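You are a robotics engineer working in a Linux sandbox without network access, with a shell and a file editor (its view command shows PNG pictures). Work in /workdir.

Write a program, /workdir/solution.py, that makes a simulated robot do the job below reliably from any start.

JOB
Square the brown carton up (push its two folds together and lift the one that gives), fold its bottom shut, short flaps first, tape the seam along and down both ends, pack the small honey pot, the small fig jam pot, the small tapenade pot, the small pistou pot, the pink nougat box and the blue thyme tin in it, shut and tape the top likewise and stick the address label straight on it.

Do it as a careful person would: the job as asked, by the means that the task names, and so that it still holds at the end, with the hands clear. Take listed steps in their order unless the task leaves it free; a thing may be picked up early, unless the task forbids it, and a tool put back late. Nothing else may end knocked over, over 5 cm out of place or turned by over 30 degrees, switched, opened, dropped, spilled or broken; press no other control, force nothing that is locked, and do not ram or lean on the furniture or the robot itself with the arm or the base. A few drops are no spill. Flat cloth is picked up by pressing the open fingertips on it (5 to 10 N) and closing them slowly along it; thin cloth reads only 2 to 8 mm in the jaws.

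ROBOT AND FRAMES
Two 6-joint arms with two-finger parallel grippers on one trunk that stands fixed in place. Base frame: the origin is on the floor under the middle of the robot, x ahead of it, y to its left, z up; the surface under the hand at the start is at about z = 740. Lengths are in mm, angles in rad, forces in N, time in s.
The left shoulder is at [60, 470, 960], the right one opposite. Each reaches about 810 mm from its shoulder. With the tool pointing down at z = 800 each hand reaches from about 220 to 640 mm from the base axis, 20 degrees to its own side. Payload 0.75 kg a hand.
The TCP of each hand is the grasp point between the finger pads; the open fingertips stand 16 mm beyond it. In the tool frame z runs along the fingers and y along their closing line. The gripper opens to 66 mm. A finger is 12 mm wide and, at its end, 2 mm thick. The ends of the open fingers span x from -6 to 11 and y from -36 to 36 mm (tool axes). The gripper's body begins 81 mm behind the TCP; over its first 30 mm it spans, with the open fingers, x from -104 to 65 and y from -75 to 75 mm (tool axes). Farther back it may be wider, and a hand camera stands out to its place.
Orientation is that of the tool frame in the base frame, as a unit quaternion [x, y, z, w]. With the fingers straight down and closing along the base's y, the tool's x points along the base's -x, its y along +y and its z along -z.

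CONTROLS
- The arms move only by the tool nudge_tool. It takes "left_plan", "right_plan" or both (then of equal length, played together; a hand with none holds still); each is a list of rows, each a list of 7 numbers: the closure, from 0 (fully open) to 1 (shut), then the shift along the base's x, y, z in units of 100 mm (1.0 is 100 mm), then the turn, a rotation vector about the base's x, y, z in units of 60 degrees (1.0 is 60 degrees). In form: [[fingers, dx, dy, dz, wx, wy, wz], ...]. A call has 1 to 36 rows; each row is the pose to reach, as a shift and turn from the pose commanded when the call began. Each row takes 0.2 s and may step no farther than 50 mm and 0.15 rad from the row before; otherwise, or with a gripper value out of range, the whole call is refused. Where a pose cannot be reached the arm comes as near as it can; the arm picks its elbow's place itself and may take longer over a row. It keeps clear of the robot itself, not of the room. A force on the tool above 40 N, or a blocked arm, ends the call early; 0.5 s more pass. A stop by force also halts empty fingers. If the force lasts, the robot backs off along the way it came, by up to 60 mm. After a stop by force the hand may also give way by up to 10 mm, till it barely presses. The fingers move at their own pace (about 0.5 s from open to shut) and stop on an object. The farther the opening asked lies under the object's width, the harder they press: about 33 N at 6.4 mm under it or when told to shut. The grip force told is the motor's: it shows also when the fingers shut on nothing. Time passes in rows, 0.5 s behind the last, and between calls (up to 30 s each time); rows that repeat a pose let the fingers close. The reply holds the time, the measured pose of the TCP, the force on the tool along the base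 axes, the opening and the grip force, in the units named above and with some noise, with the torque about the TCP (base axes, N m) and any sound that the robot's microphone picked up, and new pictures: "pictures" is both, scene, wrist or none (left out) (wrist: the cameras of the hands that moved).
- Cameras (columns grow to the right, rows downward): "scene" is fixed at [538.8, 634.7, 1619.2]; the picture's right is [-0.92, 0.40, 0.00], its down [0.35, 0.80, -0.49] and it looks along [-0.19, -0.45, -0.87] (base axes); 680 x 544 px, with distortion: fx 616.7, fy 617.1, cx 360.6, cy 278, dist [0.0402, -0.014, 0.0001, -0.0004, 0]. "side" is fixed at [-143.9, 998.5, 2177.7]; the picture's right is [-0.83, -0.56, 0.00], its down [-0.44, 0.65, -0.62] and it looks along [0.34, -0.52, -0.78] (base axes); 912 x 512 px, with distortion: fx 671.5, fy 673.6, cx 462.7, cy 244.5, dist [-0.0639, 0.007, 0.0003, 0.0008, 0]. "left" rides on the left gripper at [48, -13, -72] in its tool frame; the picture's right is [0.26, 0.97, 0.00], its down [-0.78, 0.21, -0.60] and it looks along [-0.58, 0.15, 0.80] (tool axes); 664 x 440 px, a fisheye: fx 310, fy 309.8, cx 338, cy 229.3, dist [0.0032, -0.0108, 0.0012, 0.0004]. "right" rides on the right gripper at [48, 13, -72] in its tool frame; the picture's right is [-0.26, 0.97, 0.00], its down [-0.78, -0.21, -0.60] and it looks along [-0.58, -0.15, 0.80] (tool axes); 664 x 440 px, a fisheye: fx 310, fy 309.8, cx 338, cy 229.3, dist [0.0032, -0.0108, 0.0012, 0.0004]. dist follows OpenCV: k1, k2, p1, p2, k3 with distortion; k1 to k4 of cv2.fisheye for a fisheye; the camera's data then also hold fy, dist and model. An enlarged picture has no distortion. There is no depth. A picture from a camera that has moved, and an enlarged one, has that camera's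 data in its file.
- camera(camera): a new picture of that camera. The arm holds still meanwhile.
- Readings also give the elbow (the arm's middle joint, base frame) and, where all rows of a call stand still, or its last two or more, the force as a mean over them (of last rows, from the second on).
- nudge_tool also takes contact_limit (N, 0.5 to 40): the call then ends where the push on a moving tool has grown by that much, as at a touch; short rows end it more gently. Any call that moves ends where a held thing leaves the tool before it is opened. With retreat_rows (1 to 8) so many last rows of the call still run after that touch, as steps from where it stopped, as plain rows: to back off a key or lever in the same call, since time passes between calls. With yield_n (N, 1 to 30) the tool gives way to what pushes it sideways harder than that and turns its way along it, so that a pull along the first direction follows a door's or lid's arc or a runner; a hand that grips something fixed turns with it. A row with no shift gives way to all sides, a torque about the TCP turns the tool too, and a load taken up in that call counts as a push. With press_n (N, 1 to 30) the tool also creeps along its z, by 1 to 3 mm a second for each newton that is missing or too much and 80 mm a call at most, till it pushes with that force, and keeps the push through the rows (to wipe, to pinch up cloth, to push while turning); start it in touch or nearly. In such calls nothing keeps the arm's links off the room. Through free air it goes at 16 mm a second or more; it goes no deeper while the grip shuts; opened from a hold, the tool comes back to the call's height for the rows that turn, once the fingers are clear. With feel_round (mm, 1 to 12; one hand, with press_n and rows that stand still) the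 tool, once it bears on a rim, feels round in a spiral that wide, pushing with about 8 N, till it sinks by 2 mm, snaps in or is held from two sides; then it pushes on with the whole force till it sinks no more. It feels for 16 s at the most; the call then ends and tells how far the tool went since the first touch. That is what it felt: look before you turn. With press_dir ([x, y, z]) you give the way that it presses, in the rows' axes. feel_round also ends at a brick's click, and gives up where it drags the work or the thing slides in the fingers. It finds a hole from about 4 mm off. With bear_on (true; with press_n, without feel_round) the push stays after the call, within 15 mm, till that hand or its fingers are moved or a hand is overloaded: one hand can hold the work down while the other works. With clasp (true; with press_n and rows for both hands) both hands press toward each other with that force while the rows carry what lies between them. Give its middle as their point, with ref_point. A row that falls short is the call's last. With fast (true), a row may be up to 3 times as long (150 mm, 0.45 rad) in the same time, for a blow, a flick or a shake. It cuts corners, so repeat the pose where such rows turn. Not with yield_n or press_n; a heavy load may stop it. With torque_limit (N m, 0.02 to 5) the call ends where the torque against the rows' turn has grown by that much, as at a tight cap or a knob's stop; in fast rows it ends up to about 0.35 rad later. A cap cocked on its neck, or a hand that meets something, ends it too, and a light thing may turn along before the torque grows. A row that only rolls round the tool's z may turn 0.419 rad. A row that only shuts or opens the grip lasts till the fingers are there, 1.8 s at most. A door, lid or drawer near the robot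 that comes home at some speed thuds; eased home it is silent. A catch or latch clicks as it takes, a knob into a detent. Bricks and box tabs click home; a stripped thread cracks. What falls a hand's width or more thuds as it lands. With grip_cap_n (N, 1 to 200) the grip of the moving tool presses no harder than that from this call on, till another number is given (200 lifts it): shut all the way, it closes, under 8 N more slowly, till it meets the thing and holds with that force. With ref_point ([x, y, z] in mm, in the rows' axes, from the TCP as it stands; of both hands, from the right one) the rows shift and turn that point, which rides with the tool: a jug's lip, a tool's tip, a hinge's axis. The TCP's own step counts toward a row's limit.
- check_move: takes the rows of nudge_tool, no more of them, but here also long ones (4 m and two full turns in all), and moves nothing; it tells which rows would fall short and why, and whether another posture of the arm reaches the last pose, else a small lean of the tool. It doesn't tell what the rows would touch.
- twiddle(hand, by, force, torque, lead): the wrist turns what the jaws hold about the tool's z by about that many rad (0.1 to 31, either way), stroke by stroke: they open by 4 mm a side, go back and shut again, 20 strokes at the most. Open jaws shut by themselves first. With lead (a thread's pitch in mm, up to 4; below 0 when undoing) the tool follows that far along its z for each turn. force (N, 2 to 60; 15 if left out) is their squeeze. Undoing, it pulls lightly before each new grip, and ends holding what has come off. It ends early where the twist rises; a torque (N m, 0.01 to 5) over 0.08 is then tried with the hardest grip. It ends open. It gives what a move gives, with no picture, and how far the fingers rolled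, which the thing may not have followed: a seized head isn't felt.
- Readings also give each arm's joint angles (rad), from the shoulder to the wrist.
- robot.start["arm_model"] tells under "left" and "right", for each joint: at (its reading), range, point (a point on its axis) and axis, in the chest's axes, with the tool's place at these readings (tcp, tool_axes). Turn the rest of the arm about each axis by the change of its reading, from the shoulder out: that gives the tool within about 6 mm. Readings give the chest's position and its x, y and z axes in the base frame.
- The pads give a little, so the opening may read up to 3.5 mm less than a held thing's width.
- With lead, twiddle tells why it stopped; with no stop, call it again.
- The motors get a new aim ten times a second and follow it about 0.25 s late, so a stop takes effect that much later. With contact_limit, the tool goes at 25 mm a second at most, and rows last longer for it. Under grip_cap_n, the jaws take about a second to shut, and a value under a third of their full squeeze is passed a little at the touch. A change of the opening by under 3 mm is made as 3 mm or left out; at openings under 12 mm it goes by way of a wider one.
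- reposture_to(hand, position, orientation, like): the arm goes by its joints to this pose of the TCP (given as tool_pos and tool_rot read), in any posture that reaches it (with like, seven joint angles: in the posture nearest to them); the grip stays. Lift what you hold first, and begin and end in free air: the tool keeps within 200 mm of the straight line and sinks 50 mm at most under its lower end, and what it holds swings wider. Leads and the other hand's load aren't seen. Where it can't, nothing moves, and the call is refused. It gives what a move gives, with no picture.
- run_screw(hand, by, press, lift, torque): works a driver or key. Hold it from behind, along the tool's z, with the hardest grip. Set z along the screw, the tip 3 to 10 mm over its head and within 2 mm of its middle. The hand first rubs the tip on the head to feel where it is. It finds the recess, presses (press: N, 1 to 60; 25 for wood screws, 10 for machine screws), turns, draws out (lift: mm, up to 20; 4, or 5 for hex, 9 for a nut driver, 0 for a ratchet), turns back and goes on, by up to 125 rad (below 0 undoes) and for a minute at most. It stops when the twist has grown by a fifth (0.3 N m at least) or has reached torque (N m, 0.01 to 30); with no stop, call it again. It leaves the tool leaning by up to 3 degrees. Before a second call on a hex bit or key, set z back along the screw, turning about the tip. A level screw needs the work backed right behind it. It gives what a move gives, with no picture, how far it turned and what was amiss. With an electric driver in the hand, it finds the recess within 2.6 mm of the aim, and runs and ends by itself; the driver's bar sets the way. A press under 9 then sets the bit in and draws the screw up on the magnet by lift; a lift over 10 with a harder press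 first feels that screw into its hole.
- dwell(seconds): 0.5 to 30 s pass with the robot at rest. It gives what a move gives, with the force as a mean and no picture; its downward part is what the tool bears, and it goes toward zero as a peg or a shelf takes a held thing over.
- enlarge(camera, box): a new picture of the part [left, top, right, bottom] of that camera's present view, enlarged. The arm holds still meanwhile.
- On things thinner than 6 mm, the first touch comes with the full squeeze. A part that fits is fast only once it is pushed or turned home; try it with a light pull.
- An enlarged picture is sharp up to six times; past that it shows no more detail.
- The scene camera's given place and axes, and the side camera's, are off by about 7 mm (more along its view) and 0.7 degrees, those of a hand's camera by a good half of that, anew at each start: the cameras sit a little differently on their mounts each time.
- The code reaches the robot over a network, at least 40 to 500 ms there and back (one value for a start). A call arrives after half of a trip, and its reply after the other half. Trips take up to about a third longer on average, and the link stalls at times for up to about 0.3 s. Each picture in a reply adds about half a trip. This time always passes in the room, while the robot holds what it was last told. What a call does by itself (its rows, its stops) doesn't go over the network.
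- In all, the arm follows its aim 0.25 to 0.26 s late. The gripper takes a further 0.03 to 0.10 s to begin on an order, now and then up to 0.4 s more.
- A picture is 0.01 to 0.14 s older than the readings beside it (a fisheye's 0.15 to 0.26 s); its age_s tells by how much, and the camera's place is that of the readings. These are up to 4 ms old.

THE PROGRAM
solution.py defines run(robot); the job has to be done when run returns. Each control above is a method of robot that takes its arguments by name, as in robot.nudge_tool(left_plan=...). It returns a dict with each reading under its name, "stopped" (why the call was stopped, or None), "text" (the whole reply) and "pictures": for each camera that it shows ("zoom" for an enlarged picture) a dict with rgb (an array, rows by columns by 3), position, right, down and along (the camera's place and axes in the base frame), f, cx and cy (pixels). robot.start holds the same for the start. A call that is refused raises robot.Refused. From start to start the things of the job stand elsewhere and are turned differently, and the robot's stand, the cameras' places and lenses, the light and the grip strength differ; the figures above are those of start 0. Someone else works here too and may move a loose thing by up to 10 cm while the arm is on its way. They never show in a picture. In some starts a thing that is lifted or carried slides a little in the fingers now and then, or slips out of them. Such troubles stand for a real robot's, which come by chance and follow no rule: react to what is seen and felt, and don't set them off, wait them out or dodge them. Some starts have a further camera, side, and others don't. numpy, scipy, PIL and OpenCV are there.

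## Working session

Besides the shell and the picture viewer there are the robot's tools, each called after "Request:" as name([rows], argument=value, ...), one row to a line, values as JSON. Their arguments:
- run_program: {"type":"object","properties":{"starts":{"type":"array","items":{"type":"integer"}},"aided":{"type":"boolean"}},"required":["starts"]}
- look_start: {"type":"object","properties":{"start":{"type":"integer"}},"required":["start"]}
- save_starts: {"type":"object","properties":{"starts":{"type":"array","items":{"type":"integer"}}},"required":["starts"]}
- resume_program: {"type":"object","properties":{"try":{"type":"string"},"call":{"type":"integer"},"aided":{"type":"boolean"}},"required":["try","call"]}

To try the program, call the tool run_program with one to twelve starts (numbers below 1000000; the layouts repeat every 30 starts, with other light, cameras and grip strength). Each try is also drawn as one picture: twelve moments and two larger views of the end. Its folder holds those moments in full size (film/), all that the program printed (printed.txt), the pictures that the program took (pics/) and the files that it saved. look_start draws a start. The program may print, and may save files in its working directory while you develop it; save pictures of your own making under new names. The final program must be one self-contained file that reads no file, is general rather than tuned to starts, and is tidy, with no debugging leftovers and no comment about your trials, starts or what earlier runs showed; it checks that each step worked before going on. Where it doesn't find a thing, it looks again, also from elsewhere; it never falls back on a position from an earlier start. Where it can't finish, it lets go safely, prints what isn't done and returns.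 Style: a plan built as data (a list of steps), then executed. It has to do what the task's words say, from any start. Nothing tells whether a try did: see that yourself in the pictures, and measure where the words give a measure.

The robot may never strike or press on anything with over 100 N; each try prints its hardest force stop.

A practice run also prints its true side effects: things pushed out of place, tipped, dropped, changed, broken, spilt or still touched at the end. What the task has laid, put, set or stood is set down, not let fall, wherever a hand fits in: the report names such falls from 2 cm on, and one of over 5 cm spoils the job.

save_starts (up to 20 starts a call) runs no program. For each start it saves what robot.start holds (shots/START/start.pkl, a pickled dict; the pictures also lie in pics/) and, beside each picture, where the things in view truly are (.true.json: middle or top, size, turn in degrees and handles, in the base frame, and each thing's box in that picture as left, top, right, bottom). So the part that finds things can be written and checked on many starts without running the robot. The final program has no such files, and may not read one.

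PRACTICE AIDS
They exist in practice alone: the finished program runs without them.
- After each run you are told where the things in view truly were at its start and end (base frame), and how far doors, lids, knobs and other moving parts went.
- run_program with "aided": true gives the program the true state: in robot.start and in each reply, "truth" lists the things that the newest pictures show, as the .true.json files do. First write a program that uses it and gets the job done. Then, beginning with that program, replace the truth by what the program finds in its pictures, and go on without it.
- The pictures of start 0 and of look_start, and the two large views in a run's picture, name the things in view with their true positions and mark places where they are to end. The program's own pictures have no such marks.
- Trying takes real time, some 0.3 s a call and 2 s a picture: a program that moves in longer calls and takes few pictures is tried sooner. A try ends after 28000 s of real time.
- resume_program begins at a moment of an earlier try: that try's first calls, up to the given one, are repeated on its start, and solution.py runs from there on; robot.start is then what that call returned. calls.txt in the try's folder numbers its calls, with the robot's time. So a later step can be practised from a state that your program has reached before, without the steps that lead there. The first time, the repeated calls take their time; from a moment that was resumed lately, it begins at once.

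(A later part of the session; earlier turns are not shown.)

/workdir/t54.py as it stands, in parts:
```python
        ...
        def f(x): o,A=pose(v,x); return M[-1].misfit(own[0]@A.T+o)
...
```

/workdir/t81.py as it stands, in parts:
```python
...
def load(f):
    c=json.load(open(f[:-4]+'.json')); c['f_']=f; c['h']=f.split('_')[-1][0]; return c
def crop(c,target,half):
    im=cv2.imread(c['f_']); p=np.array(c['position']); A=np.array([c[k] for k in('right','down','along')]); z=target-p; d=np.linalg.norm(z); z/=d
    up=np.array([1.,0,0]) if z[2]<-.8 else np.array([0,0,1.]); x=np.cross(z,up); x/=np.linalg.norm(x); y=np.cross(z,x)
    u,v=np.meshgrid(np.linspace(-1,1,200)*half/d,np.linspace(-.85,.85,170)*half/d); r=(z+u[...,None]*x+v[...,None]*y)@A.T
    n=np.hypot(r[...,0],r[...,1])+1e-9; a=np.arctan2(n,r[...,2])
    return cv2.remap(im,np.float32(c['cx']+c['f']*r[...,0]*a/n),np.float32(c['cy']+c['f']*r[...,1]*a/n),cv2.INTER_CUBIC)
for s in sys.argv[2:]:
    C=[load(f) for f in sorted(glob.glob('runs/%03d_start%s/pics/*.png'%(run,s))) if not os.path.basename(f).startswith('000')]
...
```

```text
Could not tape the bottom: the tape (near) is not to be seen.
Not done: tape the bottom; put the tape gun back; turn to the top; lay the carton on its end wall; stand it on its bottom; push it toward the goods; pack the honey pot; pack the fig jam pot; pack the tapenade pot; pack the pistou pot; pack the nougat box; pack the thyme tin; push it back if it has been shifted; bend the left top flap out of the way; fold the short top flaps; push the carton toward the tape gun; fold the long top flaps; take the tape gun; tape the top; put the tape gun back; stick the label on; take the hands away

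start 12003: the program ran to its end; ended at 1032 s after 564 calls; force stops 0; side effects: none; picture: runs/137_start12003/film.png
truly, at the start (base frame, mm): brown carton middle [440.0, 125.0, 742.0], turned -90.0 degrees; small honey pot middle [395.0, 328.0, 769.0], turned -179.0 degrees; brown carton inside top [400.0, 125.0, 838.0], turned -90.0 degrees; small fig jam pot middle [307.0, 326.0, 769.0], turned -179.0 degrees; small tapenade pot middle [393.0, 410.0, 769.0], turned -179.0 degrees; small pistou pot middle [305.0, 408.0, 769.0], turned -179.0 degrees; pink nougat box middle [392.0, 492.0, 762.0], turned -179.0 degrees; blue thyme tin middle [304.0, 490.0, 765.0], turned -179.0 degrees; address label middle [492.0, -265.0, 815.0], turned -90.0 degrees; brown carton back bottom flap middle [346.0, -65.0, 752.0], turned to 0.0 degrees (shut 90.0, open 0.0); brown carton right bottom flap middle [350.0, -75.0, 745.0], turned to -0.0 degrees (shut 90.0, open 0.0); brown carton left bottom flap middle [350.0, 135.0, 749.0], turned to 0.0 degrees (shut 90.0, open 0.0); brown carton front bottom flap middle [346.0, 125.0, 742.0], turned to 0.0 degrees (shut 90.0, open 0.0); brown carton back wall middle [440.0, -65.0, 752.0], turned to 178.0 degrees (shut 90.0, open 0.0); brown carton right wall middle [440.0, -75.0, 745.0], turned to 2.0 degrees (shut 90.0, open 0.0); brown carton left wall middle [440.0, 135.0, 749.0], turned to 2.0 degrees (shut 90.0, open 0.0)
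truly, at the end (base frame, mm): brown carton middle [399.0, 68.0, 787.0], turned 2.0 degrees; small honey pot middle [477.0, -62.0, 768.0], turned 1.0 degrees; brown carton inside top [402.0, -29.0, 748.0], turned 2.0 degrees; small fig jam pot middle [471.0, 1.0, 768.0], turned 160.0 degrees; small tapenade pot middle [416.0, -67.0, 768.0], turned -148.0 degrees; small pistou pot middle [417.0, 8.0, 768.0], turned 163.0 degrees; pink nougat box middle [346.0, -60.0, 761.0], turned -89.0 degrees; blue thyme tin middle [346.0, -5.0, 764.0], turned 91.0 degrees; address label middle [408.0, 9.0, 835.0], turned -88.0 degrees; preserves board middle [349.0, 409.0, 744.0], turned -179.0 degrees; red tape gun middle [440.0, -398.0, 769.0], turned 1.0 degrees; label feeder middle [520.0, -265.0, 777.0], turned -90.0 degrees; brown carton back wall middle [411.0, -126.0, 787.0], turned to 92.0 degrees (shut 90.0, open 0.0); brown carton back top flap middle [410.0, -77.0, 833.0], turned to 90.2 degrees (shut 90.0, open 0.0); brown carton left top flap middle [347.0, -29.0, 829.0], turned to 90.0 degrees (shut 90.0, open 0.0); brown carton front top flap middle [401.0, 20.0, 833.0], turned to 90.2 degrees (shut 90.0, open 0.0)
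truly, parts that move: brown carton back bottom flap turns from 90 (shut) to 0 (open) degrees: 0 at the start, -0.1 to 90.3 on the way, 90 at the end; brown carton right bottom flap turns from 90 (shut) to 0 (open) degrees: -0 at the start, -0 to 123.3 on the way, 89.8 at the end; brown carton left bottom flap turns from 90 (shut) to 0 (open) degrees: 0 at the start, 0 to 124.9 on the way, 89.8 at the end; brown carton front bottom flap turns from 90 (shut) to 0 (open) degrees: 0 at the start, -2.1 to 90.3 on the way, 90 at the end; brown carton back wall turns from 90 (shut) to 0 (open) degrees: 178 at the start, 45 to 178 on the way, 92 at the end; brown carton right wall turns from 90 (shut) to 0 (open) degrees: 2 at the start, 2 to 135 on the way, 88 at the end; brown carton left wall turns from 90 (shut) to 0 (open) degrees: 2 at the start, 2 to 135 on the way, 88 at the end; brown carton back top flap turns from 90 (shut) to 0 (open) degrees: 0 at the start, -0.9 to 90.3 on the way, 90.2 at the end
The carton is packed, taped and labelled.

start 12004: the program ran to its end; ended at 1093 s after 561 calls; force stops 0; side effects: none; picture: runs/137_start12004/film.png
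truly, at the start (base frame, mm): brown carton middle [483.0, 119.0, 742.0], turned -99.0 degrees; small honey pot middle [391.0, 309.0, 769.0], turned 137.0 degrees; brown carton inside top [444.0, 125.0, 838.0], turned -99.0 degrees; small fig jam pot middle [326.0, 369.0, 769.0], turned 137.0 degrees; small tapenade pot middle [446.0, 369.0, 769.0], turned 137.0 degrees; small pistou pot middle [382.0, 429.0, 769.0], turned 137.0 degrees; pink nougat box middle [502.0, 429.0, 762.0], turned 137.0 degrees; blue thyme tin middle [437.0, 489.0, 765.0], turned 137.0 degrees; address label middle [521.0, -252.0, 815.0], turned -97.0 degrees; brown carton back bottom flap middle [362.0, -55.0, 752.0], turned to 0.0 degrees (shut 90.0, open 0.0); brown carton back wall middle [455.0, -69.0, 752.0], turned to 178.0 degrees (shut 90.0, open 0.0); brown carton left bottom flap middle [395.0, 142.0, 749.0], turned to 0.0 degrees (shut 90.0, open 0.0); brown carton front bottom flap middle [390.0, 133.0, 742.0], turned to 0.0 degrees (shut 90.0, open 0.0); preserves board middle [414.0, 399.0, 744.0], turned 137.0 degrees; brown carton left wall middle [484.0, 129.0, 749.0], turned to 2.0 degrees (shut 90.0, open 0.0); brown carton back top flap middle [547.0, -83.0, 752.0], turned to 0.0 degrees (shut 90.0, open 0.0)
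truly, at the end (base frame, mm): brown carton middle [397.0, 68.0, 787.0], turned 1.0 degrees; small honey pot middle [476.0, -63.0, 768.0], turned -43.0 degrees; brown carton inside top [400.0, -28.0, 748.0], turned 1.0 degrees; small fig jam pot middle [473.0, 4.0, 768.0], turned 119.0 degrees; small tapenade pot middle [410.0, -62.0, 768.0], turned -130.0 degrees; small pistou pot middle [417.0, 9.0, 768.0], turned 138.0 degrees; pink nougat box middle [345.0, -59.0, 761.0], turned -88.0 degrees; blue thyme tin middle [343.0, -1.0, 764.0], turned 92.0 degrees; address label middle [405.0, 6.0, 835.0], turned -88.0 degrees; red tape gun middle [422.0, -404.0, 769.0], turned 2.0 degrees; preserves board middle [414.0, 399.0, 744.0], turned 137.0 degrees; brown carton back wall middle [409.0, -125.0, 787.0], turned to 92.0 degrees (shut 90.0, open 0.0); label feeder middle [549.0, -256.0, 777.0], turned -97.0 degrees; brown carton back top flap middle [407.0, -77.0, 833.0], turned to 90.1 degrees (shut 90.0, open 0.0); brown carton left top flap middle [344.0, -28.0, 829.0], turned to 90.0 degrees (shut 90.0, open 0.0); brown carton front top flap middle [398.0, 20.0, 833.0], turned to 90.2 degrees (shut 90.0, open 0.0)
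truly, parts that move: brown carton back bottom flap turns from 90 (shut) to 0 (open) degrees: 0 at the start, 0 to 90.3 on the way, 90 at the end; brown carton back wall turns from 90 (shut) to 0 (open) degrees: 178 at the start, 45 to 178 on the way, 92 at the end; brown carton left bottom flap turns from 90 (shut) to 0 (open) degrees: 0 at the start, 0 to 126.2 on the way, 89.8 at the end; brown carton front bottom flap turns from 90 (shut) to 0 (open) degrees: 0 at the start, -1.9 to 90.4 on the way, 90 at the end; brown carton left wall turns from 90 (shut) to 0 (open) degrees: 2 at the start, 2 to 135 on the way, 88 at the end; brown carton back top flap turns from 90 (shut) to 0 (open) degrees: 0 at the start, -1.6 to 90.3 on the way, 90.1 at the end; brown carton right top flap turns from 90 (shut) to 0 (open) degrees: -0 at the start, -0 to 110.4 on the way, 90 at the end; brown carton left top flap turns from 90 (shut) to 0 (open) degrees: 0 at the start, 0 to 106.1 on the way, 90 at the end
The carton is packed, taped and labelled.

start 12005: the program ran to its end; ended at 1164 s after 563 calls; force stops 0; side effects: none; picture: runs/137_start12005/film.png
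truly, at the start (base frame, mm): brown carton middle [437.0, 124.0, 742.0], turned -67.0 degrees; small honey pot middle [541.0, 444.0, 769.0], turned -106.0 degrees; brown carton inside top [401.0, 108.0, 838.0], turned -67.0 degrees; small fig jam pot middle [517.0, 359.0, 769.0], turned -106.0 degrees; small tapenade pot middle [462.0, 466.0, 769.0], turned -106.0 degrees; small pistou pot middle [438.0, 381.0, 769.0], turned -106.0 degrees; pink nougat box middle [383.0, 488.0, 762.0], turned -106.0 degrees; blue thyme tin middle [359.0, 404.0, 765.0], turned -106.0 degrees; address label middle [542.0, -265.0, 815.0], turned -90.0 degrees; brown carton left bottom flap middle [351.0, 98.0, 749.0], turned to 0.0 degrees (shut 90.0, open 0.0); brown carton front bottom flap middle [351.0, 87.0, 742.0], turned to 0.0 degrees (shut 90.0, open 0.0); preserves board middle [450.0, 424.0, 744.0], turned -106.0 degrees; brown carton left wall middle [433.0, 133.0, 749.0], turned to 2.0 degrees (shut 90.0, open 0.0); brown carton back bottom flap middle [426.0, -88.0, 752.0], turned to 0.0 degrees (shut 90.0, open 0.0); brown carton right bottom flap middle [433.0, -95.0, 745.0], turned to -0.0 degrees (shut 90.0, open 0.0); brown carton back wall middle [512.0, -51.0, 752.0], turned to 178.0 degrees (shut 90.0, open 0.0)
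truly, at the end (base frame, mm): brown carton middle [400.0, 65.0, 787.0], turned 0.0 degrees; small honey pot middle [471.0, -68.0, 768.0], turned 74.0 degrees; brown carton inside top [400.0, -32.0, 748.0], turned 0.0 degrees; small fig jam pot middle [469.0, 1.0, 768.0], turned -84.0 degrees; small tapenade pot middle [411.0, -72.0, 768.0], turned -115.0 degrees; small pistou pot middle [415.0, 3.0, 768.0], turned -85.0 degrees; pink nougat box middle [339.0, -60.0, 761.0], turned -91.0 degrees; blue thyme tin middle [342.0, -7.0, 764.0], turned -92.0 degrees; address label middle [404.0, 5.0, 835.0], turned -90.0 degrees; preserves board middle [450.0, 424.0, 744.0], turned -106.0 degrees; red tape gun middle [499.0, -406.0, 769.0], turned 2.0 degrees; brown carton back wall middle [406.0, -129.0, 787.0], turned to 92.0 degrees (shut 90.0, open 0.0); brown carton back top flap middle [406.0, -80.0, 833.0], turned to 90.1 degrees (shut 90.0, open 0.0); label feeder middle [570.0, -265.0, 777.0], turned -90.0 degrees; brown carton left top flap middle [344.0, -30.0, 829.0], turned to 90.0 degrees (shut 90.0, open 0.0); brown carton front top flap middle [400.0, 17.0, 833.0], turned to 90.2 degrees (shut 90.0, open 0.0)
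truly, parts that move: brown carton left bottom flap turns from 90 (shut) to 0 (open) degrees: 0 at the start, 0 to 125.1 on the way, 89.8 at the end; brown carton front bottom flap turns from 90 (shut) to 0 (open) degrees: 0 at the start, -1.8 to 90.3 on the way, 90 at the end; brown carton left wall turns from 90 (shut) to 0 (open) degrees: 2 at the start, 2 to 135 on the way, 88 at the end; brown carton back bottom flap turns from 90 (shut) to 0 (open) degrees: 0 at the start, -0.1 to 90.3 on the way, 90 at the end; brown carton right bottom flap turns from 90 (shut) to 0 (open) degrees: -0 at the start, -0.1 to 122.4 on the way, 89.8 at the end; brown carton back wall turns from 90 (shut) to 0 (open) degrees: 178 at the start, 45 to 178 on the way, 92 at the end; brown carton right wall turns from 90 (shut) to 0 (open) degrees: 2 at the start, 2 to 135 on the way, 88 at the end; brown carton left top flap turns from 90 (shut) to 0 (open) degrees: 0 at the start, 0 to 107 on the way, 90 at the end
The carton is packed, taped and labelled.

start 12006: the program ran to its end; ended at 1256 s after 577 calls; force stops 0; side effects: none; picture: runs/137_start12006/film.png
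truly, at the start (base frame, mm): brown carton middle [490.0, 125.0, 742.0], turned -90.0 degrees; small honey pot middle [494.0, 508.0, 769.0], turned -55.0 degrees; brown carton inside top [450.0, 125.0, 838.0], turned -90.0 degrees; small fig jam pot middle [545.0, 436.0, 769.0], turned -55.0 degrees; small tapenade pot middle [427.0, 461.0, 769.0], turned -55.0 degrees; small pistou pot middle [478.0, 389.0, 769.0], turned -55.0 degrees; pink nougat box middle [360.0, 413.0, 762.0], turned -55.0 degrees; blue thyme tin middle [411.0, 342.0, 765.0], turned -55.0 degrees; address label middle [542.0, -265.0, 815.0], turned -90.0 degrees; brown carton back bottom flap middle [396.0, -65.0, 752.0], turned to 0.0 degrees (shut 90.0, open 0.0); brown carton right bottom flap middle [400.0, -75.0, 745.0], turned to -0.0 degrees (shut 90.0, open 0.0); brown carton left bottom flap middle [400.0, 135.0, 749.0], turned to 0.0 degrees (shut 90.0, open 0.0); brown carton front bottom flap middle [396.0, 125.0, 742.0], turned to 0.0 degrees (shut 90.0, open 0.0); brown carton back wall middle [490.0, -65.0, 752.0], turned to 178.0 degrees (shut 90.0, open 0.0); brown carton right wall middle [490.0, -75.0, 745.0], turned to 2.0 degrees (shut 90.0, open 0.0); brown carton left wall middle [490.0, 135.0, 749.0], turned to 2.0 degrees (shut 90.0, open 0.0)
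truly, at the end (base frame, mm): brown carton middle [401.0, 65.0, 787.0], turned 0.0 degrees; brown carton inside top [402.0, -31.0, 748.0], turned 0.0 degrees; small fig jam pot middle [471.0, 2.0, 768.0], turned -54.0 degrees; pink nougat box middle [342.0, -62.0, 761.0], turned -92.0 degrees; address label middle [405.0, 7.0, 835.0], turned -90.0 degrees; preserves board middle [452.0, 425.0, 744.0], turned -55.0 degrees; red tape gun middle [485.0, -397.0, 769.0], turned 1.0 degrees; brown carton back wall middle [408.0, -128.0, 787.0], turned to 91.8 degrees (shut 90.0, open 0.0); brown carton back top flap middle [408.0, -80.0, 833.0], turned to 90.1 degrees (shut 90.0, open 0.0); label feeder middle [570.0, -265.0, 777.0], turned -90.0 degrees; brown carton left top flap middle [346.0, -30.0, 829.0], turned to 90.0 degrees (shut 90.0, open 0.0); brown carton front top flap middle [401.0, 17.0, 833.0], turned to 90.2 degrees (shut 90.0, open 0.0); brown carton back bottom flap middle [408.0, -80.0, 742.0], turned to 90.0 degrees (shut 90.0, open 0.0); brown carton right top flap middle [463.0, -32.0, 829.0], turned to 90.0 degrees (shut 90.0, open 0.0); brown carton left wall middle [298.0, -32.0, 787.0], turned to 88.2 degrees (shut 90.0, open 0.0); brown carton left bottom flap middle [346.0, -30.0, 745.0], turned to 89.8 degrees (shut 90.0, open 0.0)
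truly, parts that move: brown carton back bottom flap turns from 90 (shut) to 0 (open) degrees: 0 at the start, -0.1 to 90.3 on the way, 90 at the end; brown carton right bottom flap turns from 90 (shut) to 0 (open) degrees: -0 at the start, -0 to 122.7 on the way, 89.8 at the end; brown carton left bottom flap turns from 90 (shut) to 0 (open) degrees: 0 at the start, 0 to 124.2 on the way, 89.8 at the end; brown carton front bottom flap turns from 90 (shut) to 0 (open) degrees: 0 at the start, -2.1 to 90.3 on the way, 90 at the end; brown carton back wall turns from 90 (shut) to 0 (open) degrees: 178 at the start, 45 to 178 on the way, 91.8 at the end; brown carton right wall turns from 90 (shut) to 0 (open) degrees: 2 at the start, 2 to 135 on the way, 88.2 at the end; brown carton left wall turns from 90 (shut) to 0 (open) degrees: 2 at the start, 2 to 135 on the way, 88.2 at the end; brown carton back top flap turns from 90 (shut) to 0 (open) degrees: 0 at the start, -0.8 to 90.3 on the way, 90.1 at the end
The carton is packed, taped and labelled.

start 12007: the program ran to its end; ended at 388 s after 217 calls; force stops 0; side effects: none; picture: runs/137_start12007/film.png
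truly, at the start (base frame, mm): brown carton middle [390.0, 75.0, 742.0], turned -90.0 degrees; small honey pot middle [499.0, 408.0, 769.0], turned -88.0 degrees; brown carton inside top [350.0, 75.0, 838.0], turned -90.0 degrees; small fig jam pot middle [503.0, 320.0, 769.0], turned -88.0 degrees; small tapenade pot middle [417.0, 405.0, 769.0], turned -88.0 degrees; small pistou pot middle [421.0, 317.0, 769.0], turned -88.0 degrees; pink nougat box middle [335.0, 402.0, 762.0], turned -88.0 degrees; blue thyme tin middle [339.0, 314.0, 765.0], turned -88.0 degrees; address label middle [442.0, -315.0, 815.0], turned -90.0 degrees; brown carton left bottom flap middle [300.0, 85.0, 749.0], turned to 0.0 degrees (shut 90.0, open 0.0); brown carton back bottom flap middle [296.0, -115.0, 752.0], turned to 0.0 degrees (shut 90.0, open 0.0); brown carton front bottom flap middle [296.0, 75.0, 742.0], turned to 0.0 degrees (shut 90.0, open 0.0); preserves board middle [419.0, 361.0, 744.0], turned -88.0 degrees; brown carton left wall middle [390.0, 85.0, 749.0], turned to 2.0 degrees (shut 90.0, open 0.0); brown carton back wall middle [390.0, -115.0, 752.0], turned to 178.0 degrees (shut 90.0, open 0.0); brown carton left top flap middle [480.0, 85.0, 749.0], turned to 0.0 degrees (shut 90.0, open 0.0)
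truly, at the end (base frame, mm): brown carton middle [390.0, 75.0, 742.0], turned -90.0 degrees; small honey pot middle [499.0, 408.0, 769.0], turned -88.0 degrees; brown carton inside top [350.0, 75.0, 838.0], turned -90.0 degrees; small fig jam pot middle [503.0, 320.0, 769.0], turned -88.0 degrees; small tapenade pot middle [417.0, 405.0, 769.0], turned -88.0 degrees; small pistou pot middle [421.0, 317.0, 769.0], turned -88.0 degrees; pink nougat box middle [335.0, 402.0, 762.0], turned -88.0 degrees; blue thyme tin middle [339.0, 314.0, 765.0], turned -88.0 degrees; address label middle [442.0, -315.0, 815.0], turned -90.0 degrees; label feeder middle [470.0, -315.0, 777.0], turned -90.0 degrees; red tape gun middle [391.0, -450.0, 769.0], turned 0.0 degrees; preserves board middle [419.0, 361.0, 744.0], turned -88.0 degrees; brown carton right bottom flap middle [300.0, -125.0, 745.0], turned to -0.0 degrees (shut 90.0, open 0.0); brown carton back bottom flap middle [296.0, -115.0, 752.0], turned to 0.0 degrees (shut 90.0, open 0.0); brown carton right wall middle [390.0, -125.0, 745.0], turned to 2.0 degrees (shut 90.0, open 0.0); brown carton back wall middle [390.0, -115.0, 752.0], turned to 178.0 degrees (shut 90.0, open 0.0)
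truly, parts that move: brown carton left bottom flap turns from 90 (shut) to 0 (open) degrees: 0 at the start, 0 to 0 on the way, 0 at the end; brown carton back bottom flap turns from 90 (shut) to 0 (open) degrees: 0 at the start, 0 to 0 on the way, 0 at the end; brown carton front bottom flap turns from 90 (shut) to 0 (open) degrees: 0 at the start, 0 to 0 on the way, 0 at the end; brown carton left wall turns from 90 (shut) to 0 (open) degrees: 2 at the start, 2 to 2 on the way, 2 at the end; brown carton back wall turns from 90 (shut) to 0 (open) degrees: 178 at the start, 178 to 178 on the way, 178 at the end; brown carton left top flap turns from 90 (shut) to 0 (open) degrees: 0 at the start, 0 to 0 on the way, 0 at the end; brown carton back top flap turns from 90 (shut) to 0 (open) degrees: 0 at the start, 0 to 0 on the way, 0 at the end; brown carton front top flap turns from 90 (shut) to 0 (open) degrees: 0 at the start, 0 to 0 on the way, 0 at the end
Could not find the goods, the tape gun and the label: the honey pot is not to be seen.
Could not find the goods, the tape gun and the label: the honey pot is not to be seen.
Could not find the goods, the tape gun and the label: the honey pot is not to be seen.
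Could not find the goods, the tape gun and the label: the honey pot is not to be seen.
Could not find the goods, the tape gun and the label: the honey pot is not to be seen.
Not done: find the goods, the tape gun and the label; slide the flat carton clear; square the carton up; stand it on its top; fold the short bottom flaps; turn the seam away from the robot; fold the long bottom flaps; take the tape gun; tape the bottom; put the tape gun back; turn to the top; lay the carton on its end wall; stand it on its bottom; push it toward the goods; pack the honey pot; pack the fig jam pot; pack the tapenade pot; pack the pistou pot; pack the nougat box; pack the thyme tin; push it back if it has been shifted; bend the left top flap out of the way; fold the short top flaps; push the carton toward the tape gun; fold the long top flaps; take the tape gun; tape the top; put the tape gun back; stick the label on; take the hands away

start 12008: the program ran to its end; ended at 1079 s after 580 calls; force stops 0; side effects: none; picture: runs/137_start12008/film.png
truly, at the start (base frame, mm): brown carton middle [490.0, 125.0, 742.0], turned -90.0 degrees; small honey pot middle [397.0, 388.0, 769.0], turned 97.0 degrees; brown carton inside top [450.0, 125.0, 838.0], turned -90.0 degrees; small fig jam pot middle [386.0, 475.0, 769.0], turned 97.0 degrees; small tapenade pot middle [479.0, 398.0, 769.0], turned 97.0 degrees; small pistou pot middle [468.0, 485.0, 769.0], turned 97.0 degrees; pink nougat box middle [560.0, 408.0, 762.0], turned 97.0 degrees; blue thyme tin middle [549.0, 496.0, 765.0], turned 97.0 degrees; address label middle [542.0, -265.0, 815.0], turned -90.0 degrees; brown carton back bottom flap middle [396.0, -65.0, 752.0], turned to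 0.0 degrees (shut 90.0, open 0.0); preserves board middle [473.0, 442.0, 744.0], turned 97.0 degrees; brown carton right bottom flap middle [400.0, -75.0, 745.0], turned to -0.0 degrees (shut 90.0, open 0.0); brown carton left bottom flap middle [400.0, 135.0, 749.0], turned to 0.0 degrees (shut 90.0, open 0.0); brown carton front bottom flap middle [396.0, 125.0, 742.0], turned to 0.0 degrees (shut 90.0, open 0.0); brown carton back wall middle [490.0, -65.0, 752.0], turned to 178.0 degrees (shut 90.0, open 0.0); brown carton right wall middle [490.0, -75.0, 745.0], turned to 2.0 degrees (shut 90.0, open 0.0)
truly, at the end (base frame, mm): brown carton middle [404.0, 63.0, 787.0], turned 0.0 degrees; small honey pot middle [482.0, -68.0, 768.0], turned 17.0 degrees; brown carton inside top [404.0, -33.0, 748.0], turned 0.0 degrees; small fig jam pot middle [478.0, 1.0, 768.0], turned 77.0 degrees; small tapenade pot middle [415.0, -69.0, 768.0], turned -151.0 degrees; small pistou pot middle [421.0, 6.0, 768.0], turned 98.0 degrees; pink nougat box middle [341.0, -64.0, 761.0], turned -89.0 degrees; blue thyme tin middle [350.0, -5.0, 764.0], turned 89.0 degrees; address label middle [406.0, 5.0, 835.0], turned -90.0 degrees; red tape gun middle [486.0, -397.0, 769.0], turned 1.0 degrees; preserves board middle [473.0, 442.0, 744.0], turned 97.0 degrees; brown carton back wall middle [409.0, -130.0, 787.0], turned to 91.8 degrees (shut 90.0, open 0.0); brown carton back top flap middle [410.0, -82.0, 833.0], turned to 90.2 degrees (shut 90.0, open 0.0); label feeder middle [570.0, -265.0, 777.0], turned -90.0 degrees; brown carton left top flap middle [348.0, -32.0, 829.0], turned to 90.0 degrees (shut 90.0, open 0.0); brown carton front top flap middle [404.0, 15.0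, 833.0], turned to 90.2 degrees (shut 90.0, open 0.0)
truly, parts that move: brown carton back bottom flap turns from 90 (shut) to 0 (open) degrees: 0 at the start, -0.2 to 90.3 on the way, 90 at the end; brown carton right bottom flap turns from 90 (shut) to 0 (open) degrees: -0 at the start, -0 to 121.8 on the way, 89.8 at the end; brown carton left bottom flap turns from 90 (shut) to 0 (open) degrees: 0 at the start, 0 to 124 on the way, 89.8 at the end; brown carton front bottom flap turns from 90 (shut) to 0 (open) degrees: 0 at the start, -1.3 to 90.3 on the way, 90 at the end; brown carton back wall turns from 90 (shut) to 0 (open) degrees: 178 at the start, 45 to 178 on the way, 91.8 at the end; brown carton right wall turns from 90 (shut) to 0 (open) degrees: 2 at the start, 2 to 135 on the way, 88.2 at the end; brown carton back top flap turns from 90 (shut) to 0 (open) degrees: 0 at the start, -0.5 to 90.3 on the way, 90.2 at the end; brown carton right top flap turns from 90 (shut) to 0 (open) degrees: -0 at the start, -0 to 109.1 on the way, 90 at the end
Could not pack the nougat box: the nougat box is not where it was.
The carton is packed, taped and labelled.

start 12009: the program ran to its end; ended at 1019 s after 563 calls; force stops 0; side effects: none; picture: runs/137_start12009/film.png
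truly, at the start (base frame, mm): brown carton middle [367.0, 104.0, 742.0], turned -80.0 degrees; small honey pot middle [414.0, 413.0, 769.0], turned -78.0 degrees; brown carton inside top [328.0, 97.0, 838.0], turned -80.0 degrees; small fig jam pot middle [431.0, 326.0, 769.0], turned -78.0 degrees; small tapenade pot middle [333.0, 396.0, 769.0], turned -78.0 degrees; small pistou pot middle [351.0, 310.0, 769.0], turned -78.0 degrees; pink nougat box middle [253.0, 379.0, 762.0], turned -78.0 degrees; blue thyme tin middle [271.0, 293.0, 765.0], turned -78.0 degrees; address label middle [470.0, -263.0, 815.0], turned -91.0 degrees; brown carton left bottom flap middle [277.0, 98.0, 749.0], turned to 0.0 degrees (shut 90.0, open 0.0); brown carton front bottom flap middle [275.0, 88.0, 742.0], turned to 0.0 degrees (shut 90.0, open 0.0); brown carton left wall middle [365.0, 114.0, 749.0], turned to 2.0 degrees (shut 90.0, open 0.0); brown carton back bottom flap middle [308.0, -99.0, 752.0], turned to 0.0 degrees (shut 90.0, open 0.0); brown carton right bottom flap middle [313.0, -109.0, 745.0], turned to -0.0 degrees (shut 90.0, open 0.0); brown carton back wall middle [400.0, -83.0, 752.0], turned to 178.0 degrees (shut 90.0, open 0.0); brown carton right wall middle [402.0, -93.0, 745.0], turned to 2.0 degrees (shut 90.0, open 0.0)
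truly, at the end (base frame, mm): brown carton middle [402.0, 67.0, 787.0], turned 1.0 degrees; small honey pot middle [478.0, -62.0, 768.0], turned 141.0 degrees; brown carton inside top [404.0, -29.0, 748.0], turned 1.0 degrees; small fig jam pot middle [478.0, 5.0, 768.0], turned -56.0 degrees; small tapenade pot middle [417.0, -69.0, 768.0], turned 9.0 degrees; small pistou pot middle [418.0, 6.0, 768.0], turned -77.0 degrees; pink nougat box middle [351.0, -62.0, 761.0], turned -89.0 degrees; blue thyme tin middle [346.0, -3.0, 764.0], turned -89.0 degrees; address label middle [405.0, 12.0, 835.0], turned -89.0 degrees; red tape gun middle [386.0, -405.0, 769.0], turned -2.0 degrees; preserves board middle [342.0, 353.0, 744.0], turned -78.0 degrees; label feeder middle [498.0, -264.0, 777.0], turned -91.0 degrees; brown carton back wall middle [412.0, -126.0, 787.0], turned to 92.0 degrees (shut 90.0, open 0.0); brown carton back top flap middle [411.0, -78.0, 833.0], turned to 90.2 degrees (shut 90.0, open 0.0); brown carton left top flap middle [348.0, -29.0, 829.0], turned to 90.0 degrees (shut 90.0, open 0.0); brown carton front top flap middle [403.0, 19.0, 833.0], turned to 90.2 degrees (shut 90.0, open 0.0)
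truly, parts that move: brown carton left bottom flap turns from 90 (shut) to 0 (open) degrees: 0 at the start, 0 to 126.1 on the way, 89.8 at the end; brown carton front bottom flap turns from 90 (shut) to 0 (open) degrees: 0 at the start, -2 to 90.3 on the way, 90 at the end; brown carton left wall turns from 90 (shut) to 0 (open) degrees: 2 at the start, 2 to 135 on the way, 88 at the end; brown carton back bottom flap turns from 90 (shut) to 0 (open) degrees: 0 at the start, -0.1 to 90.3 on the way, 90 at the end; brown carton right bottom flap turns from 90 (shut) to 0 (open) degrees: -0 at the start, -0 to 122.8 on the way, 89.8 at the end; brown carton back wall turns from 90 (shut) to 0 (open) degrees: 178 at the start, 45 to 178 on the way, 92 at the end; brown carton right wall turns from 90 (shut) to 0 (open) degrees: 2 at the start, 2 to 135 on the way, 88 at the end; brown carton right top flap turns from 90 (shut) to 0 (open) degrees: -0 at the start, -0 to 111.2 on the way, 90 at the end
The carton is packed, taped and labelled.
```

```bash
cd /workdir; export OMP_NUM_THREADS=1; python3 - <<'E'
import cv2,glob,numpy as np
F=[f for f in sorted(glob.glob('/workdir/runs/137_start12007/pics/*left.png'))]
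print([f.split('/')[-1][:3] for f in F])
G=[f for f in sorted(glob.glob('/workdir/runs/137_start12002/pics/*left.png'))]
print([f.split('/')[-1][:3] for f in G])
ims=[cv2.imread(f) for f in (F[-3],F[-2],G[-2],G[-1])]
cv2.imwrite('/workdir/v/a.png',np.vstack([np.hstack(ims[:2]),np.hstack(ims[2:])]))
E
grep -n -A32 'def is_taped' lib/e_view.py lib/e_sight.py | cut -d- -f3- | cut -c1-170
```

```text
['000', '038', '043', '048', '052', '057', '062', '066', '079', '083', '087', '091', '095', '099', '103', '118', '122', '125', '129', '133', '136', '141', '156', '159', '163', '166', '170', '173', '178', '192', '196', '199', '202', '206', '209', '213', '227', '231', '234', '237', '241', '244', '248']
['000', '041', '046', '051', '055', '060', '065', '070', '084', '088', '131', '150', '165', '180', '237', '246', '252', '266', '269', '272', '275', '279', '284', '287', '291', '294', '298', '306', '310', '338', '348', '353', '366', '369', '372', '376', '380', '385', '388', '392', '395', '399', '407', '411', '438', '448', '454', '467', '470', '473', '476', '481', '486', '489', '493', '496', '500', '507', '511', '539', '548', '554', '567', '570', '573', '576', '580', '585', '588', '593', '596', '600', '607', '611', '638', '647', '654', '666', '669', '672', '675', '679', '685', '688', '692', '695', '699']
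lib/e_view.py:362:def is_taped(view, carton, part):
    """True if both edges of a strip of tape are seen all along the seam, or well down the near or the far wall; else None."""
    if part == 'seam':
        line, facing = [vec(x, 0, RIM + 2) for x in range(-80, 81, 10)], Z
    else:
        facing = X if part == 'far' else -X
        line = [(LONG + CARD) * facing + (RIM - z) * Z for z in range(8, 37, 4)]
    if unit(view.camera[0] - carton.at(*line[0])) @ carton.axes @ facing < .12:
        return None
    uv = view.project(carton.middle + (np.array(line)[:, None] + np.outer(np.arange(-47, 48), Y)) @ carton.axes.T)
    image, free = cv2.blur(colours(sample(view.rgb, uv))[..., :2], (5, 1)), sample(view.free, uv)
    step = (image[:, 8:] - image[:, :-8]) * (free[:, 8:] * free[:, :-8])[..., None]
    edges = np.sqrt(np.maximum(-(step[:, :-48] * step[:, 48:]).sum(-1), 0))
    strip = cv2.dilate(edges, np.ones((1, 9)))[:, np.minimum(edges, .15).sum(0).argmax()]
    return True if (strip < .045).sum() <= (part == 'seam') else None
```

View /workdir/v/a.png

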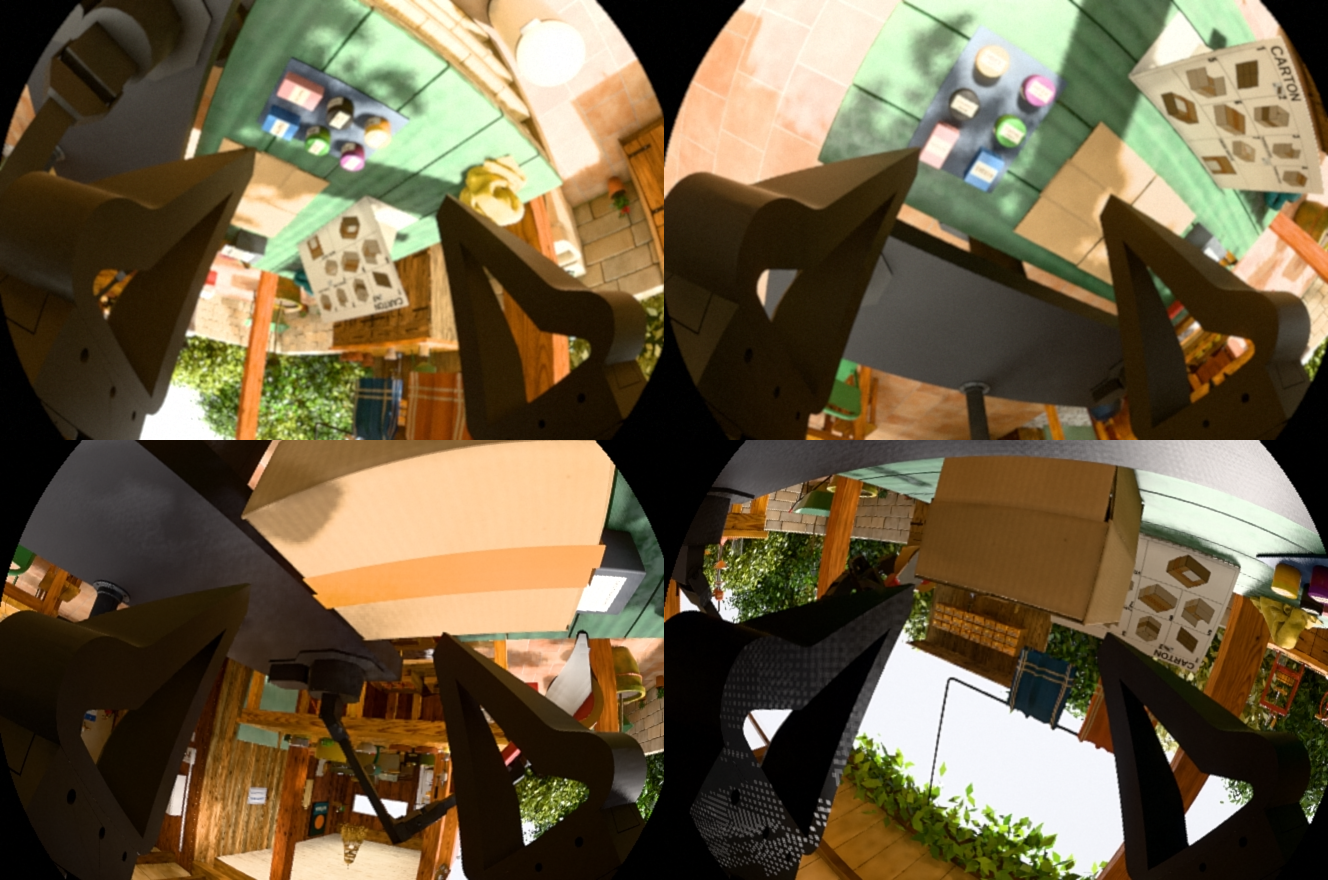

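```bash
cd /workdir; export OMP_NUM_THREADS=1; cat > t143.py <<'E'
import sys,glob,json,os,re,cv2,numpy as np
exec(open('t81.py').read().split('for s in sys.argv')[0])
s=sys.argv[2]; t=np.array(eval(sys.argv[3]),float); half=float(sys.argv[4]); row=[]
for n in sys.argv[5:]:
    c=load(glob.glob('runs/%03d_start%s/pics/%03d_*.png'%(run,s,int(n)))[0]); im=cv2.resize(crop(c,t,half),None,fx=1.3,fy=1.3,interpolation=cv2.INTER_CUBIC); cv2.putText(im,n,(2,14),0,.5,(0,0,255),2); row.append(im)
while len(row)%6: row.append(row[0]*0)
cv2.imwrite('v/a.png',np.vstack([np.hstack(row[i:i+6]) for i in range(0,len(row),6)]))
E
python3 t143.py 137 12002 '(288,-41,900)' 100 237 246 252 269 272 275 279 284 287 291 294 298 376 380 385 392 685 699; sed -n '/    def tape(self/,/^    # ---/p' lib/g_job.py | cut -c1-175
```

```text
    def tape(self, **how):
        """Tape the seam and both ends, take the hands back, and see that the strip is there."""
        arm = self.arms['right']
        if self.nod or not arm.load:
            self.take_gun()
        if not self.holding:
            self.travel('left', self.holder(12, -40, 110), self.holder(12, -15, 3))
            self.go(left=self.holder(12, -40, 70), step=10)
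            self.hold_down()
        self.holding, self.guesses = False, [self.carton.but(left=53, right=53)]
        try:
            self.roll_tape(**how)
        finally:
            p, R = arm.pose()
            x = (p - R @ GUN_GRIP.T @ GUN_HOLD - self.carton.middle) @ self.carton.axes[:, 0]
            out = -25 if x < -LONG else 10 if x > LONG else 0
            self.go(right=[(p + self.carton.axes @ vec(out, 0, 7), R, None, NO_PUSH), self.roller(x + 1.8 * out, 32, np.interp(x, (-100, 0), (60, 90))),
                           self.roller(min(x + 1.8 * out, 80), 100, 55)], step=8)
            x, y, _ = (self.arms['left'].tip() - self.carton.middle) @ self.carton.axes
            self.go(left=[self.holder(x, y, 3), self.holder(x - 10, y + 40, 70)])
            self.go(right=[self.gun_pose(85, 40, -5, 260, 170), self.gun_pose(75, 35, -14, 100)], step=15)
        if min(self.see_carton('left').flaps.values()) < 90:
            raise Trouble('the flaps have sprung open')
        for part, point, where in (('seam', (0, 0, RIM), (130, 60, 280)), ('near', (-LONG, 0, RIM - 25), (125, 30, 230)),
                                   ('far', (LONG, 0, RIM - 25), (68, 30, 220))):
            self.find(f'the tape ({part})', lambda view: is_taped(view, self.carton, part), 'left', self.carton.at(*point), *where)

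    def roll_tape(self, weight, lead, pitch):
        """Roll a strip up the far end, along the seam and down the near end, and cut it there, while the left hand bears on
        the flaps with a weight. The roller starts a lead to the right, as it veers left. On the near end the gun has this pitch."""
        carton, end, off, self.sway = self.carton, LONG + CARD + ROLLER, np.zeros(2), 0

        def roller(x, z, *more):
            return self.roller(x + off[0], z + off[1], *more)

        def lag():
            return self.lag('right', -GUN_HOLD @ GUN_GRIP) @ carton.axes

        def press(way, x, z, pitch, along, down, nod=0):
            """Press the roller this way on a face, and note how far from its expected place that is met."""
            touch = roller(x, z, pitch)
            self.nod += nod
            self.go(right=[touch, roller(x, z, pitch, along, down)], step=5, turn=3)
            if lag() @ way > 13:
                raise Trouble('the roller slipped off the carton')
            off[:] += np.clip(lag() @ way, -12, 12) * way[::2]
            self.go(right=roller(x, z, pitch, along, down), step=5)

        def aside(view, z):
            return roller_aside(view, carton, LANDING, z, lag()[1]) - lag()[1]

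        def steer(right):
            self.nod += np.degrees(right / -GUN_HOLD[0])

        x, y, _ = (self.arms['left'].tip() - carton.middle) @ carton.axes
        self.go(left=self.holder(x, y, 3, weight, 3))
        self.go(right=[roller(end, 45, 80), roller(LANDING, 35, 100), roller(LANDING, 16, 100)], step=20, turn=4)
        steer(.6 * aside(self.view('left'), 14 + lag()[2]) + lead + self.veer)
        self.go(right=[roller(LANDING + 15, 22, 95), roller(end + 16, 18, 85), roller(end + 10, -LEG_END, 92), roller(end + 5, -LEG_END, 92)],
                step=15, turn=4)
        press(-X, end, -LEG_END, 92, -LEG_PRESS, 0)
        self.go(right=roller(end, -12, 92, -LEG_PRESS), step=5)
        off[0], self.nod, self.slid = 0, self.nod + 4, 5
        self.go(right=[roller(end - 8, -17, 96), roller(end - 8, 14, 100), roller(LANDING, 14, 100)], step=6, turn=3)
        press(-Z, LANDING, 0, 100, -1, 8)
        view = self.view('left')
        left, sway = aside(view, 0), top_aside(view, carton)
        steer(left)
        self.sway, self.veer = sway, self.veer + np.clip(left / 2, -4, 6) * (abs(left) < 20)
        if abs(left - sway) > 5:
            self.go(right=[roller(LANDING, 5, 100), roller(LANDING, 0, 100), roller(LANDING, 0, 100, -1, 8)], step=5)
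        self.go(left=[self.holder(x, y, 10), self.holder(x, 10, 14), self.holder(0, 58, 14), self.holder(0, 58, 3, 14)], step=8)
        self.sway += self.drift / 2
        self.go(right=roller(-TOP_END, 0, 100, -1, 8), step=8)
        self.go(right=[roller(-TOP_END, 1, 100), roller(-97, 3, 70), roller(-97, 3, pitch)], left=self.holder(0, 58, 3, weight, -3), step=10, turn=5)
        self.sway = top_aside(self.view('left'), carton)
        self.drift = self.sway - sway
        self.go(right=[roller(-112, 3, pitch), roller(-end - 6, -9, pitch), roller(-end - 6, -LEG_START, pitch)], step=5)
        off[1] -= np.clip(lag()[2], 0, 8)
        press(X, -end, -LEG_START, pitch, LEG_PRESS, 1, 6)
        self.go(right=roller(-end, -LEG_END, pitch, LEG_PRESS, 1), step=5)
        self.go(right=[roller(-end, -LEG_END, 48, 5), roller(-end - 2, -LEG_END, 56, 4), roller(-end - 5, -LEG_END, 64, 4)], step=8, turn=4)

    # ------------------------------------------------------------ the goods
```

View /workdir/v/a.png

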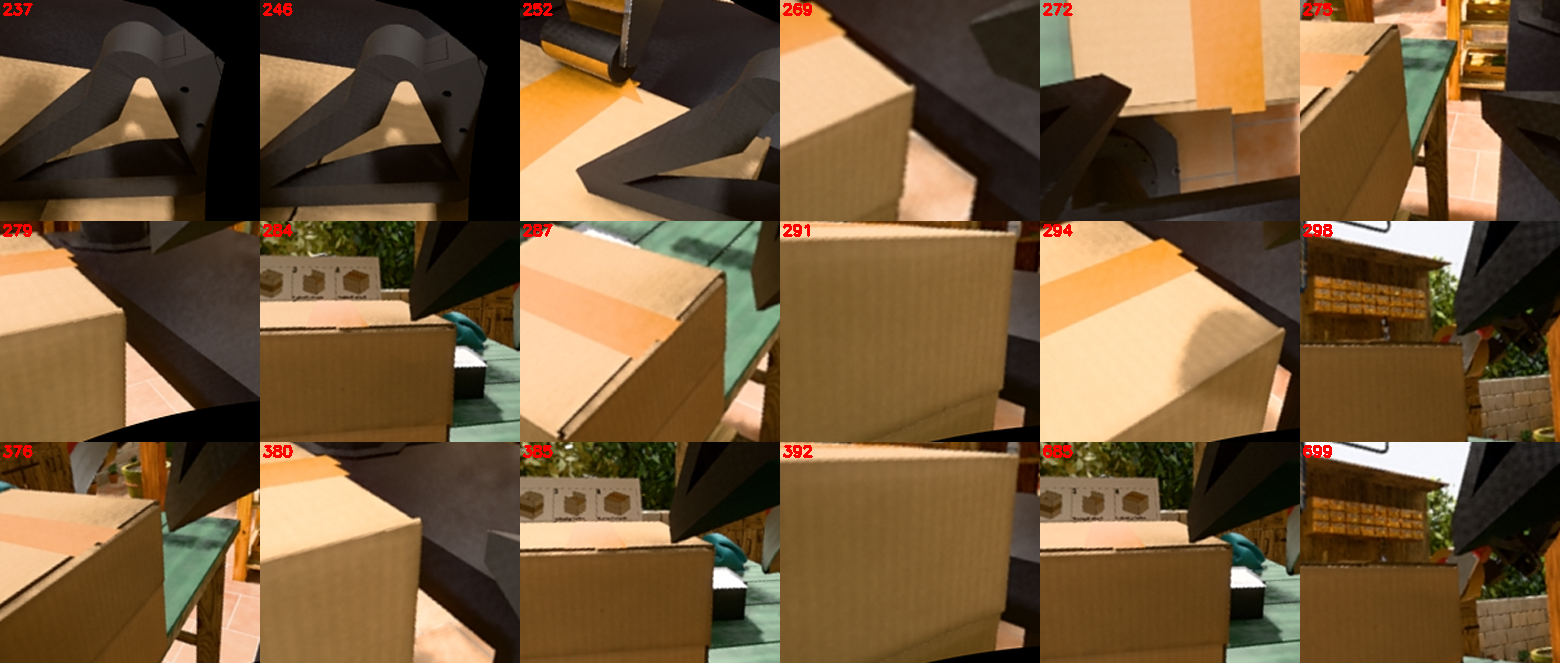

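```bash
cd /workdir; export OMP_NUM_THREADS=1; sed -n '/    def attempt(/,/    def give_up/p' lib/f_eyes.py lib/c_rig.py lib/g_job.py; grep -n -E '^(LANDING|LEG_|TOP_END|ROLLER|GUN_|TRIES|ATTEMPTS)' lib/*.py | cut -c1-190; sed -n '/    def gun_pose(/,/    def tape(/p' lib/g_job.py | cut -c1-175
```

```text
    def attempt(self, title, method, args):
        """Do a step. If it fails, take the hands back, look at the carton again and try anew. Tells whether it worked."""
        for again in range(5):
            try:
                if again:
                    self.recover()
                getattr(self, method)(**args)
                return True
            except Trouble as trouble:
                print(f'Could not {title}: {trouble}.')
        return False

    def recover(self):
        free = ['right'] if self.holding else HANDS
        for h in free:
            self.withdraw(h)
        if self.carton and not self.holding:
            self.see_carton('left')

    def give_up(self):
lib/d_things.py:67:GUN_LEVEL, GUN_HOLD, ROLLER = TABLE + 29, vec(-198, 33.5, -5), 12
lib/d_things.py:68:GUN_GRIP = aim(-cos(20) * Z - sin(20) * X, -X)
lib/d_things.py:69:GUN_BOXES = [box((-162, 3, -25), (-52, 113, 29)), box((-295, 21, -16), (-167, 46, 16)), box((-178, 10, -29), (-60, 66, -26)),
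lib/d_things.py:72:GUN_RIM = np.vstack([RING * 55 + vec(-107, 58, z) for z in (-25, 25)] + [RING * 12 + z * Z for z in (-27, 25)]
lib/e_view.py:152:GUN_RED = [np.array([(x, 33 + y * a, GUN_LEVEL + z * b) for x in (-292, -165.7) for y, z in ((11, 12), (8.6, 17.9), (2.8, 20.3))
lib/g_job.py:6:GUN_ROLL = [(0, 0, 0), (8, 3, 0), (16, 6, 0), (30, 10, -3), (45, 15, -6), (60, 22, -10), (70, 30, -14)]  # from lying to held
lib/g_job.py:7:GUN_CREEP = vec(8, 0, 0)  # how far the gun works its way out of the grip while taping
lib/g_job.py:8:LANDING, TOP_END = 91, 93  # how far from the seam's middle the roller comes down on it and leaves it
lib/g_job.py:9:LEG_START, LEG_END, LEG_PRESS = 25, 53, 5.6  # the roller's way on an end wall, below its height on the seam, and its push
    def gun_pose(self, roll, pitch, yaw, up=0, aside=0):
        """The right hand with the gun at its place on the table, rolled onto its belly and raised by its handle."""
        origin, axes = frame(self.gun)
        G = axes @ rot(Z, yaw) @ rot(Y, pitch) @ rot(X, roll)
        origin = origin + axes @ vec(-min(10, roll), aside, up - (GUN_RIM @ G.T)[:, 2].min())
        return origin + G @ GUN_HOLD, G @ GUN_GRIP

    def take_gun(self):
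        arm = self.arms['right']
        if arm.load:
            self.put_gun()
        self.see_gun(self.gun, (110, 110, 45), 320)
        p, R = self.gun_pose(0, 0, 0)
        self.travel('right', (p + 90 * Z, R, .3), (p, R))
        self.go(right=(p + 55 * Z, R))
        self.settle('right')
        seen = place_gun(self.view('right'), self.gun, (12, 12, 4))
        if seen is None:
            raise Trouble('the tape gun is not where it was')
        if self.gun_home is None or self.stowed and norm((seen - self.gun_home)[:2]) > 35:
            self.gun_home = seen
        self.gun, self.stowed = seen, False
        p, R = self.gun_pose(0, 0, 0)
        self.go(right=[(p + 30 * Z, R), (p, R)], step=12)
        self.go(right=(p, R, 1), hold=3, limits={'grip_cap_n': 200})
        if not 18 < arm.gap < 28:
            raise Trouble('the hand missed the tape gun')
        del self.things['gun']
        self.nod = self.slid = 0
        arm.cargo = (np.vstack([box_skin(b) for b in GUN_BOXES]) - GUN_HOLD) @ GUN_GRIP
        self.go(right=[self.gun_pose(*r) for r in GUN_ROLL[1:]], step=10, turn=4)
        arm.load = .4, GUN_GRIP.T @ vec(85, 15, -3)
        self.go(right=self.gun_pose(75, 35, -14, 100), step=10)
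        self.gun = self.gun_home - GUN_CREEP

    def put_gun(self):
        arm = self.arms['right']
        self.go(right=self.gun_pose(*GUN_ROLL[-1], 25), step=15)
        self.go(right=self.gun_pose(*GUN_ROLL[-1]), step=6)
        arm.unload()
        self.go(right=[self.gun_pose(*r) for r in GUN_ROLL[-2::-1]], step=10, turn=4)
        self.go(right=(None, None, .3), hold=2)
        self.shift('right', 90 * Z)
        self.things['gun'] = gun_boxes(self.gun)

    def stow_gun(self):
        """Put the tape gun down, and see that it lies where it belongs."""
        if not self.arms['right'].load:
            self.take_gun()
        self.put_gun()
        self.see_gun(self.gun, (110, 110, 45), 320)
        self.stowed = norm((self.gun - self.gun_home)[:2]) < 35 and abs(self.gun - self.gun_home)[2] < 20
        if not self.stowed:
            raise Trouble('the tape gun is not back in its place')

    def roller(self, x, z, pitch, along=0, down=0):
        """The right hand with the gun's roller at this place on the seam, where it pushes along it and down.
        Under load the gun twists, nods and slides in the grip, and the hand makes up for that."""
        G = self.carton.axes @ rot(Y, pitch) @ rot(X, 90)
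        reach, force = -G @ GUN_HOLD, self.carton.axes @ vec(along, 0, -down)
        torque = np.cross(reach, force) / 1000
        moment = (torque + np.cross(G @ vec(85, 15, 0), 3.9 * Z) / 1000) @ G[:, 2]
        twist = np.sign(moment) * np.interp(abs(moment), (0, .5, .8, 1.1), (0, 1.5, 9.5, 14))
        return (self.carton.at(x, self.sway, RIM + 2 + ROLLER + z) - reach - self.slid * G[:, 0],
                G @ rot(Z, twist) @ rot(Y, -self.nod) @ GUN_GRIP, None, np.r_[force, torque])

    def tape(self, **how):
```

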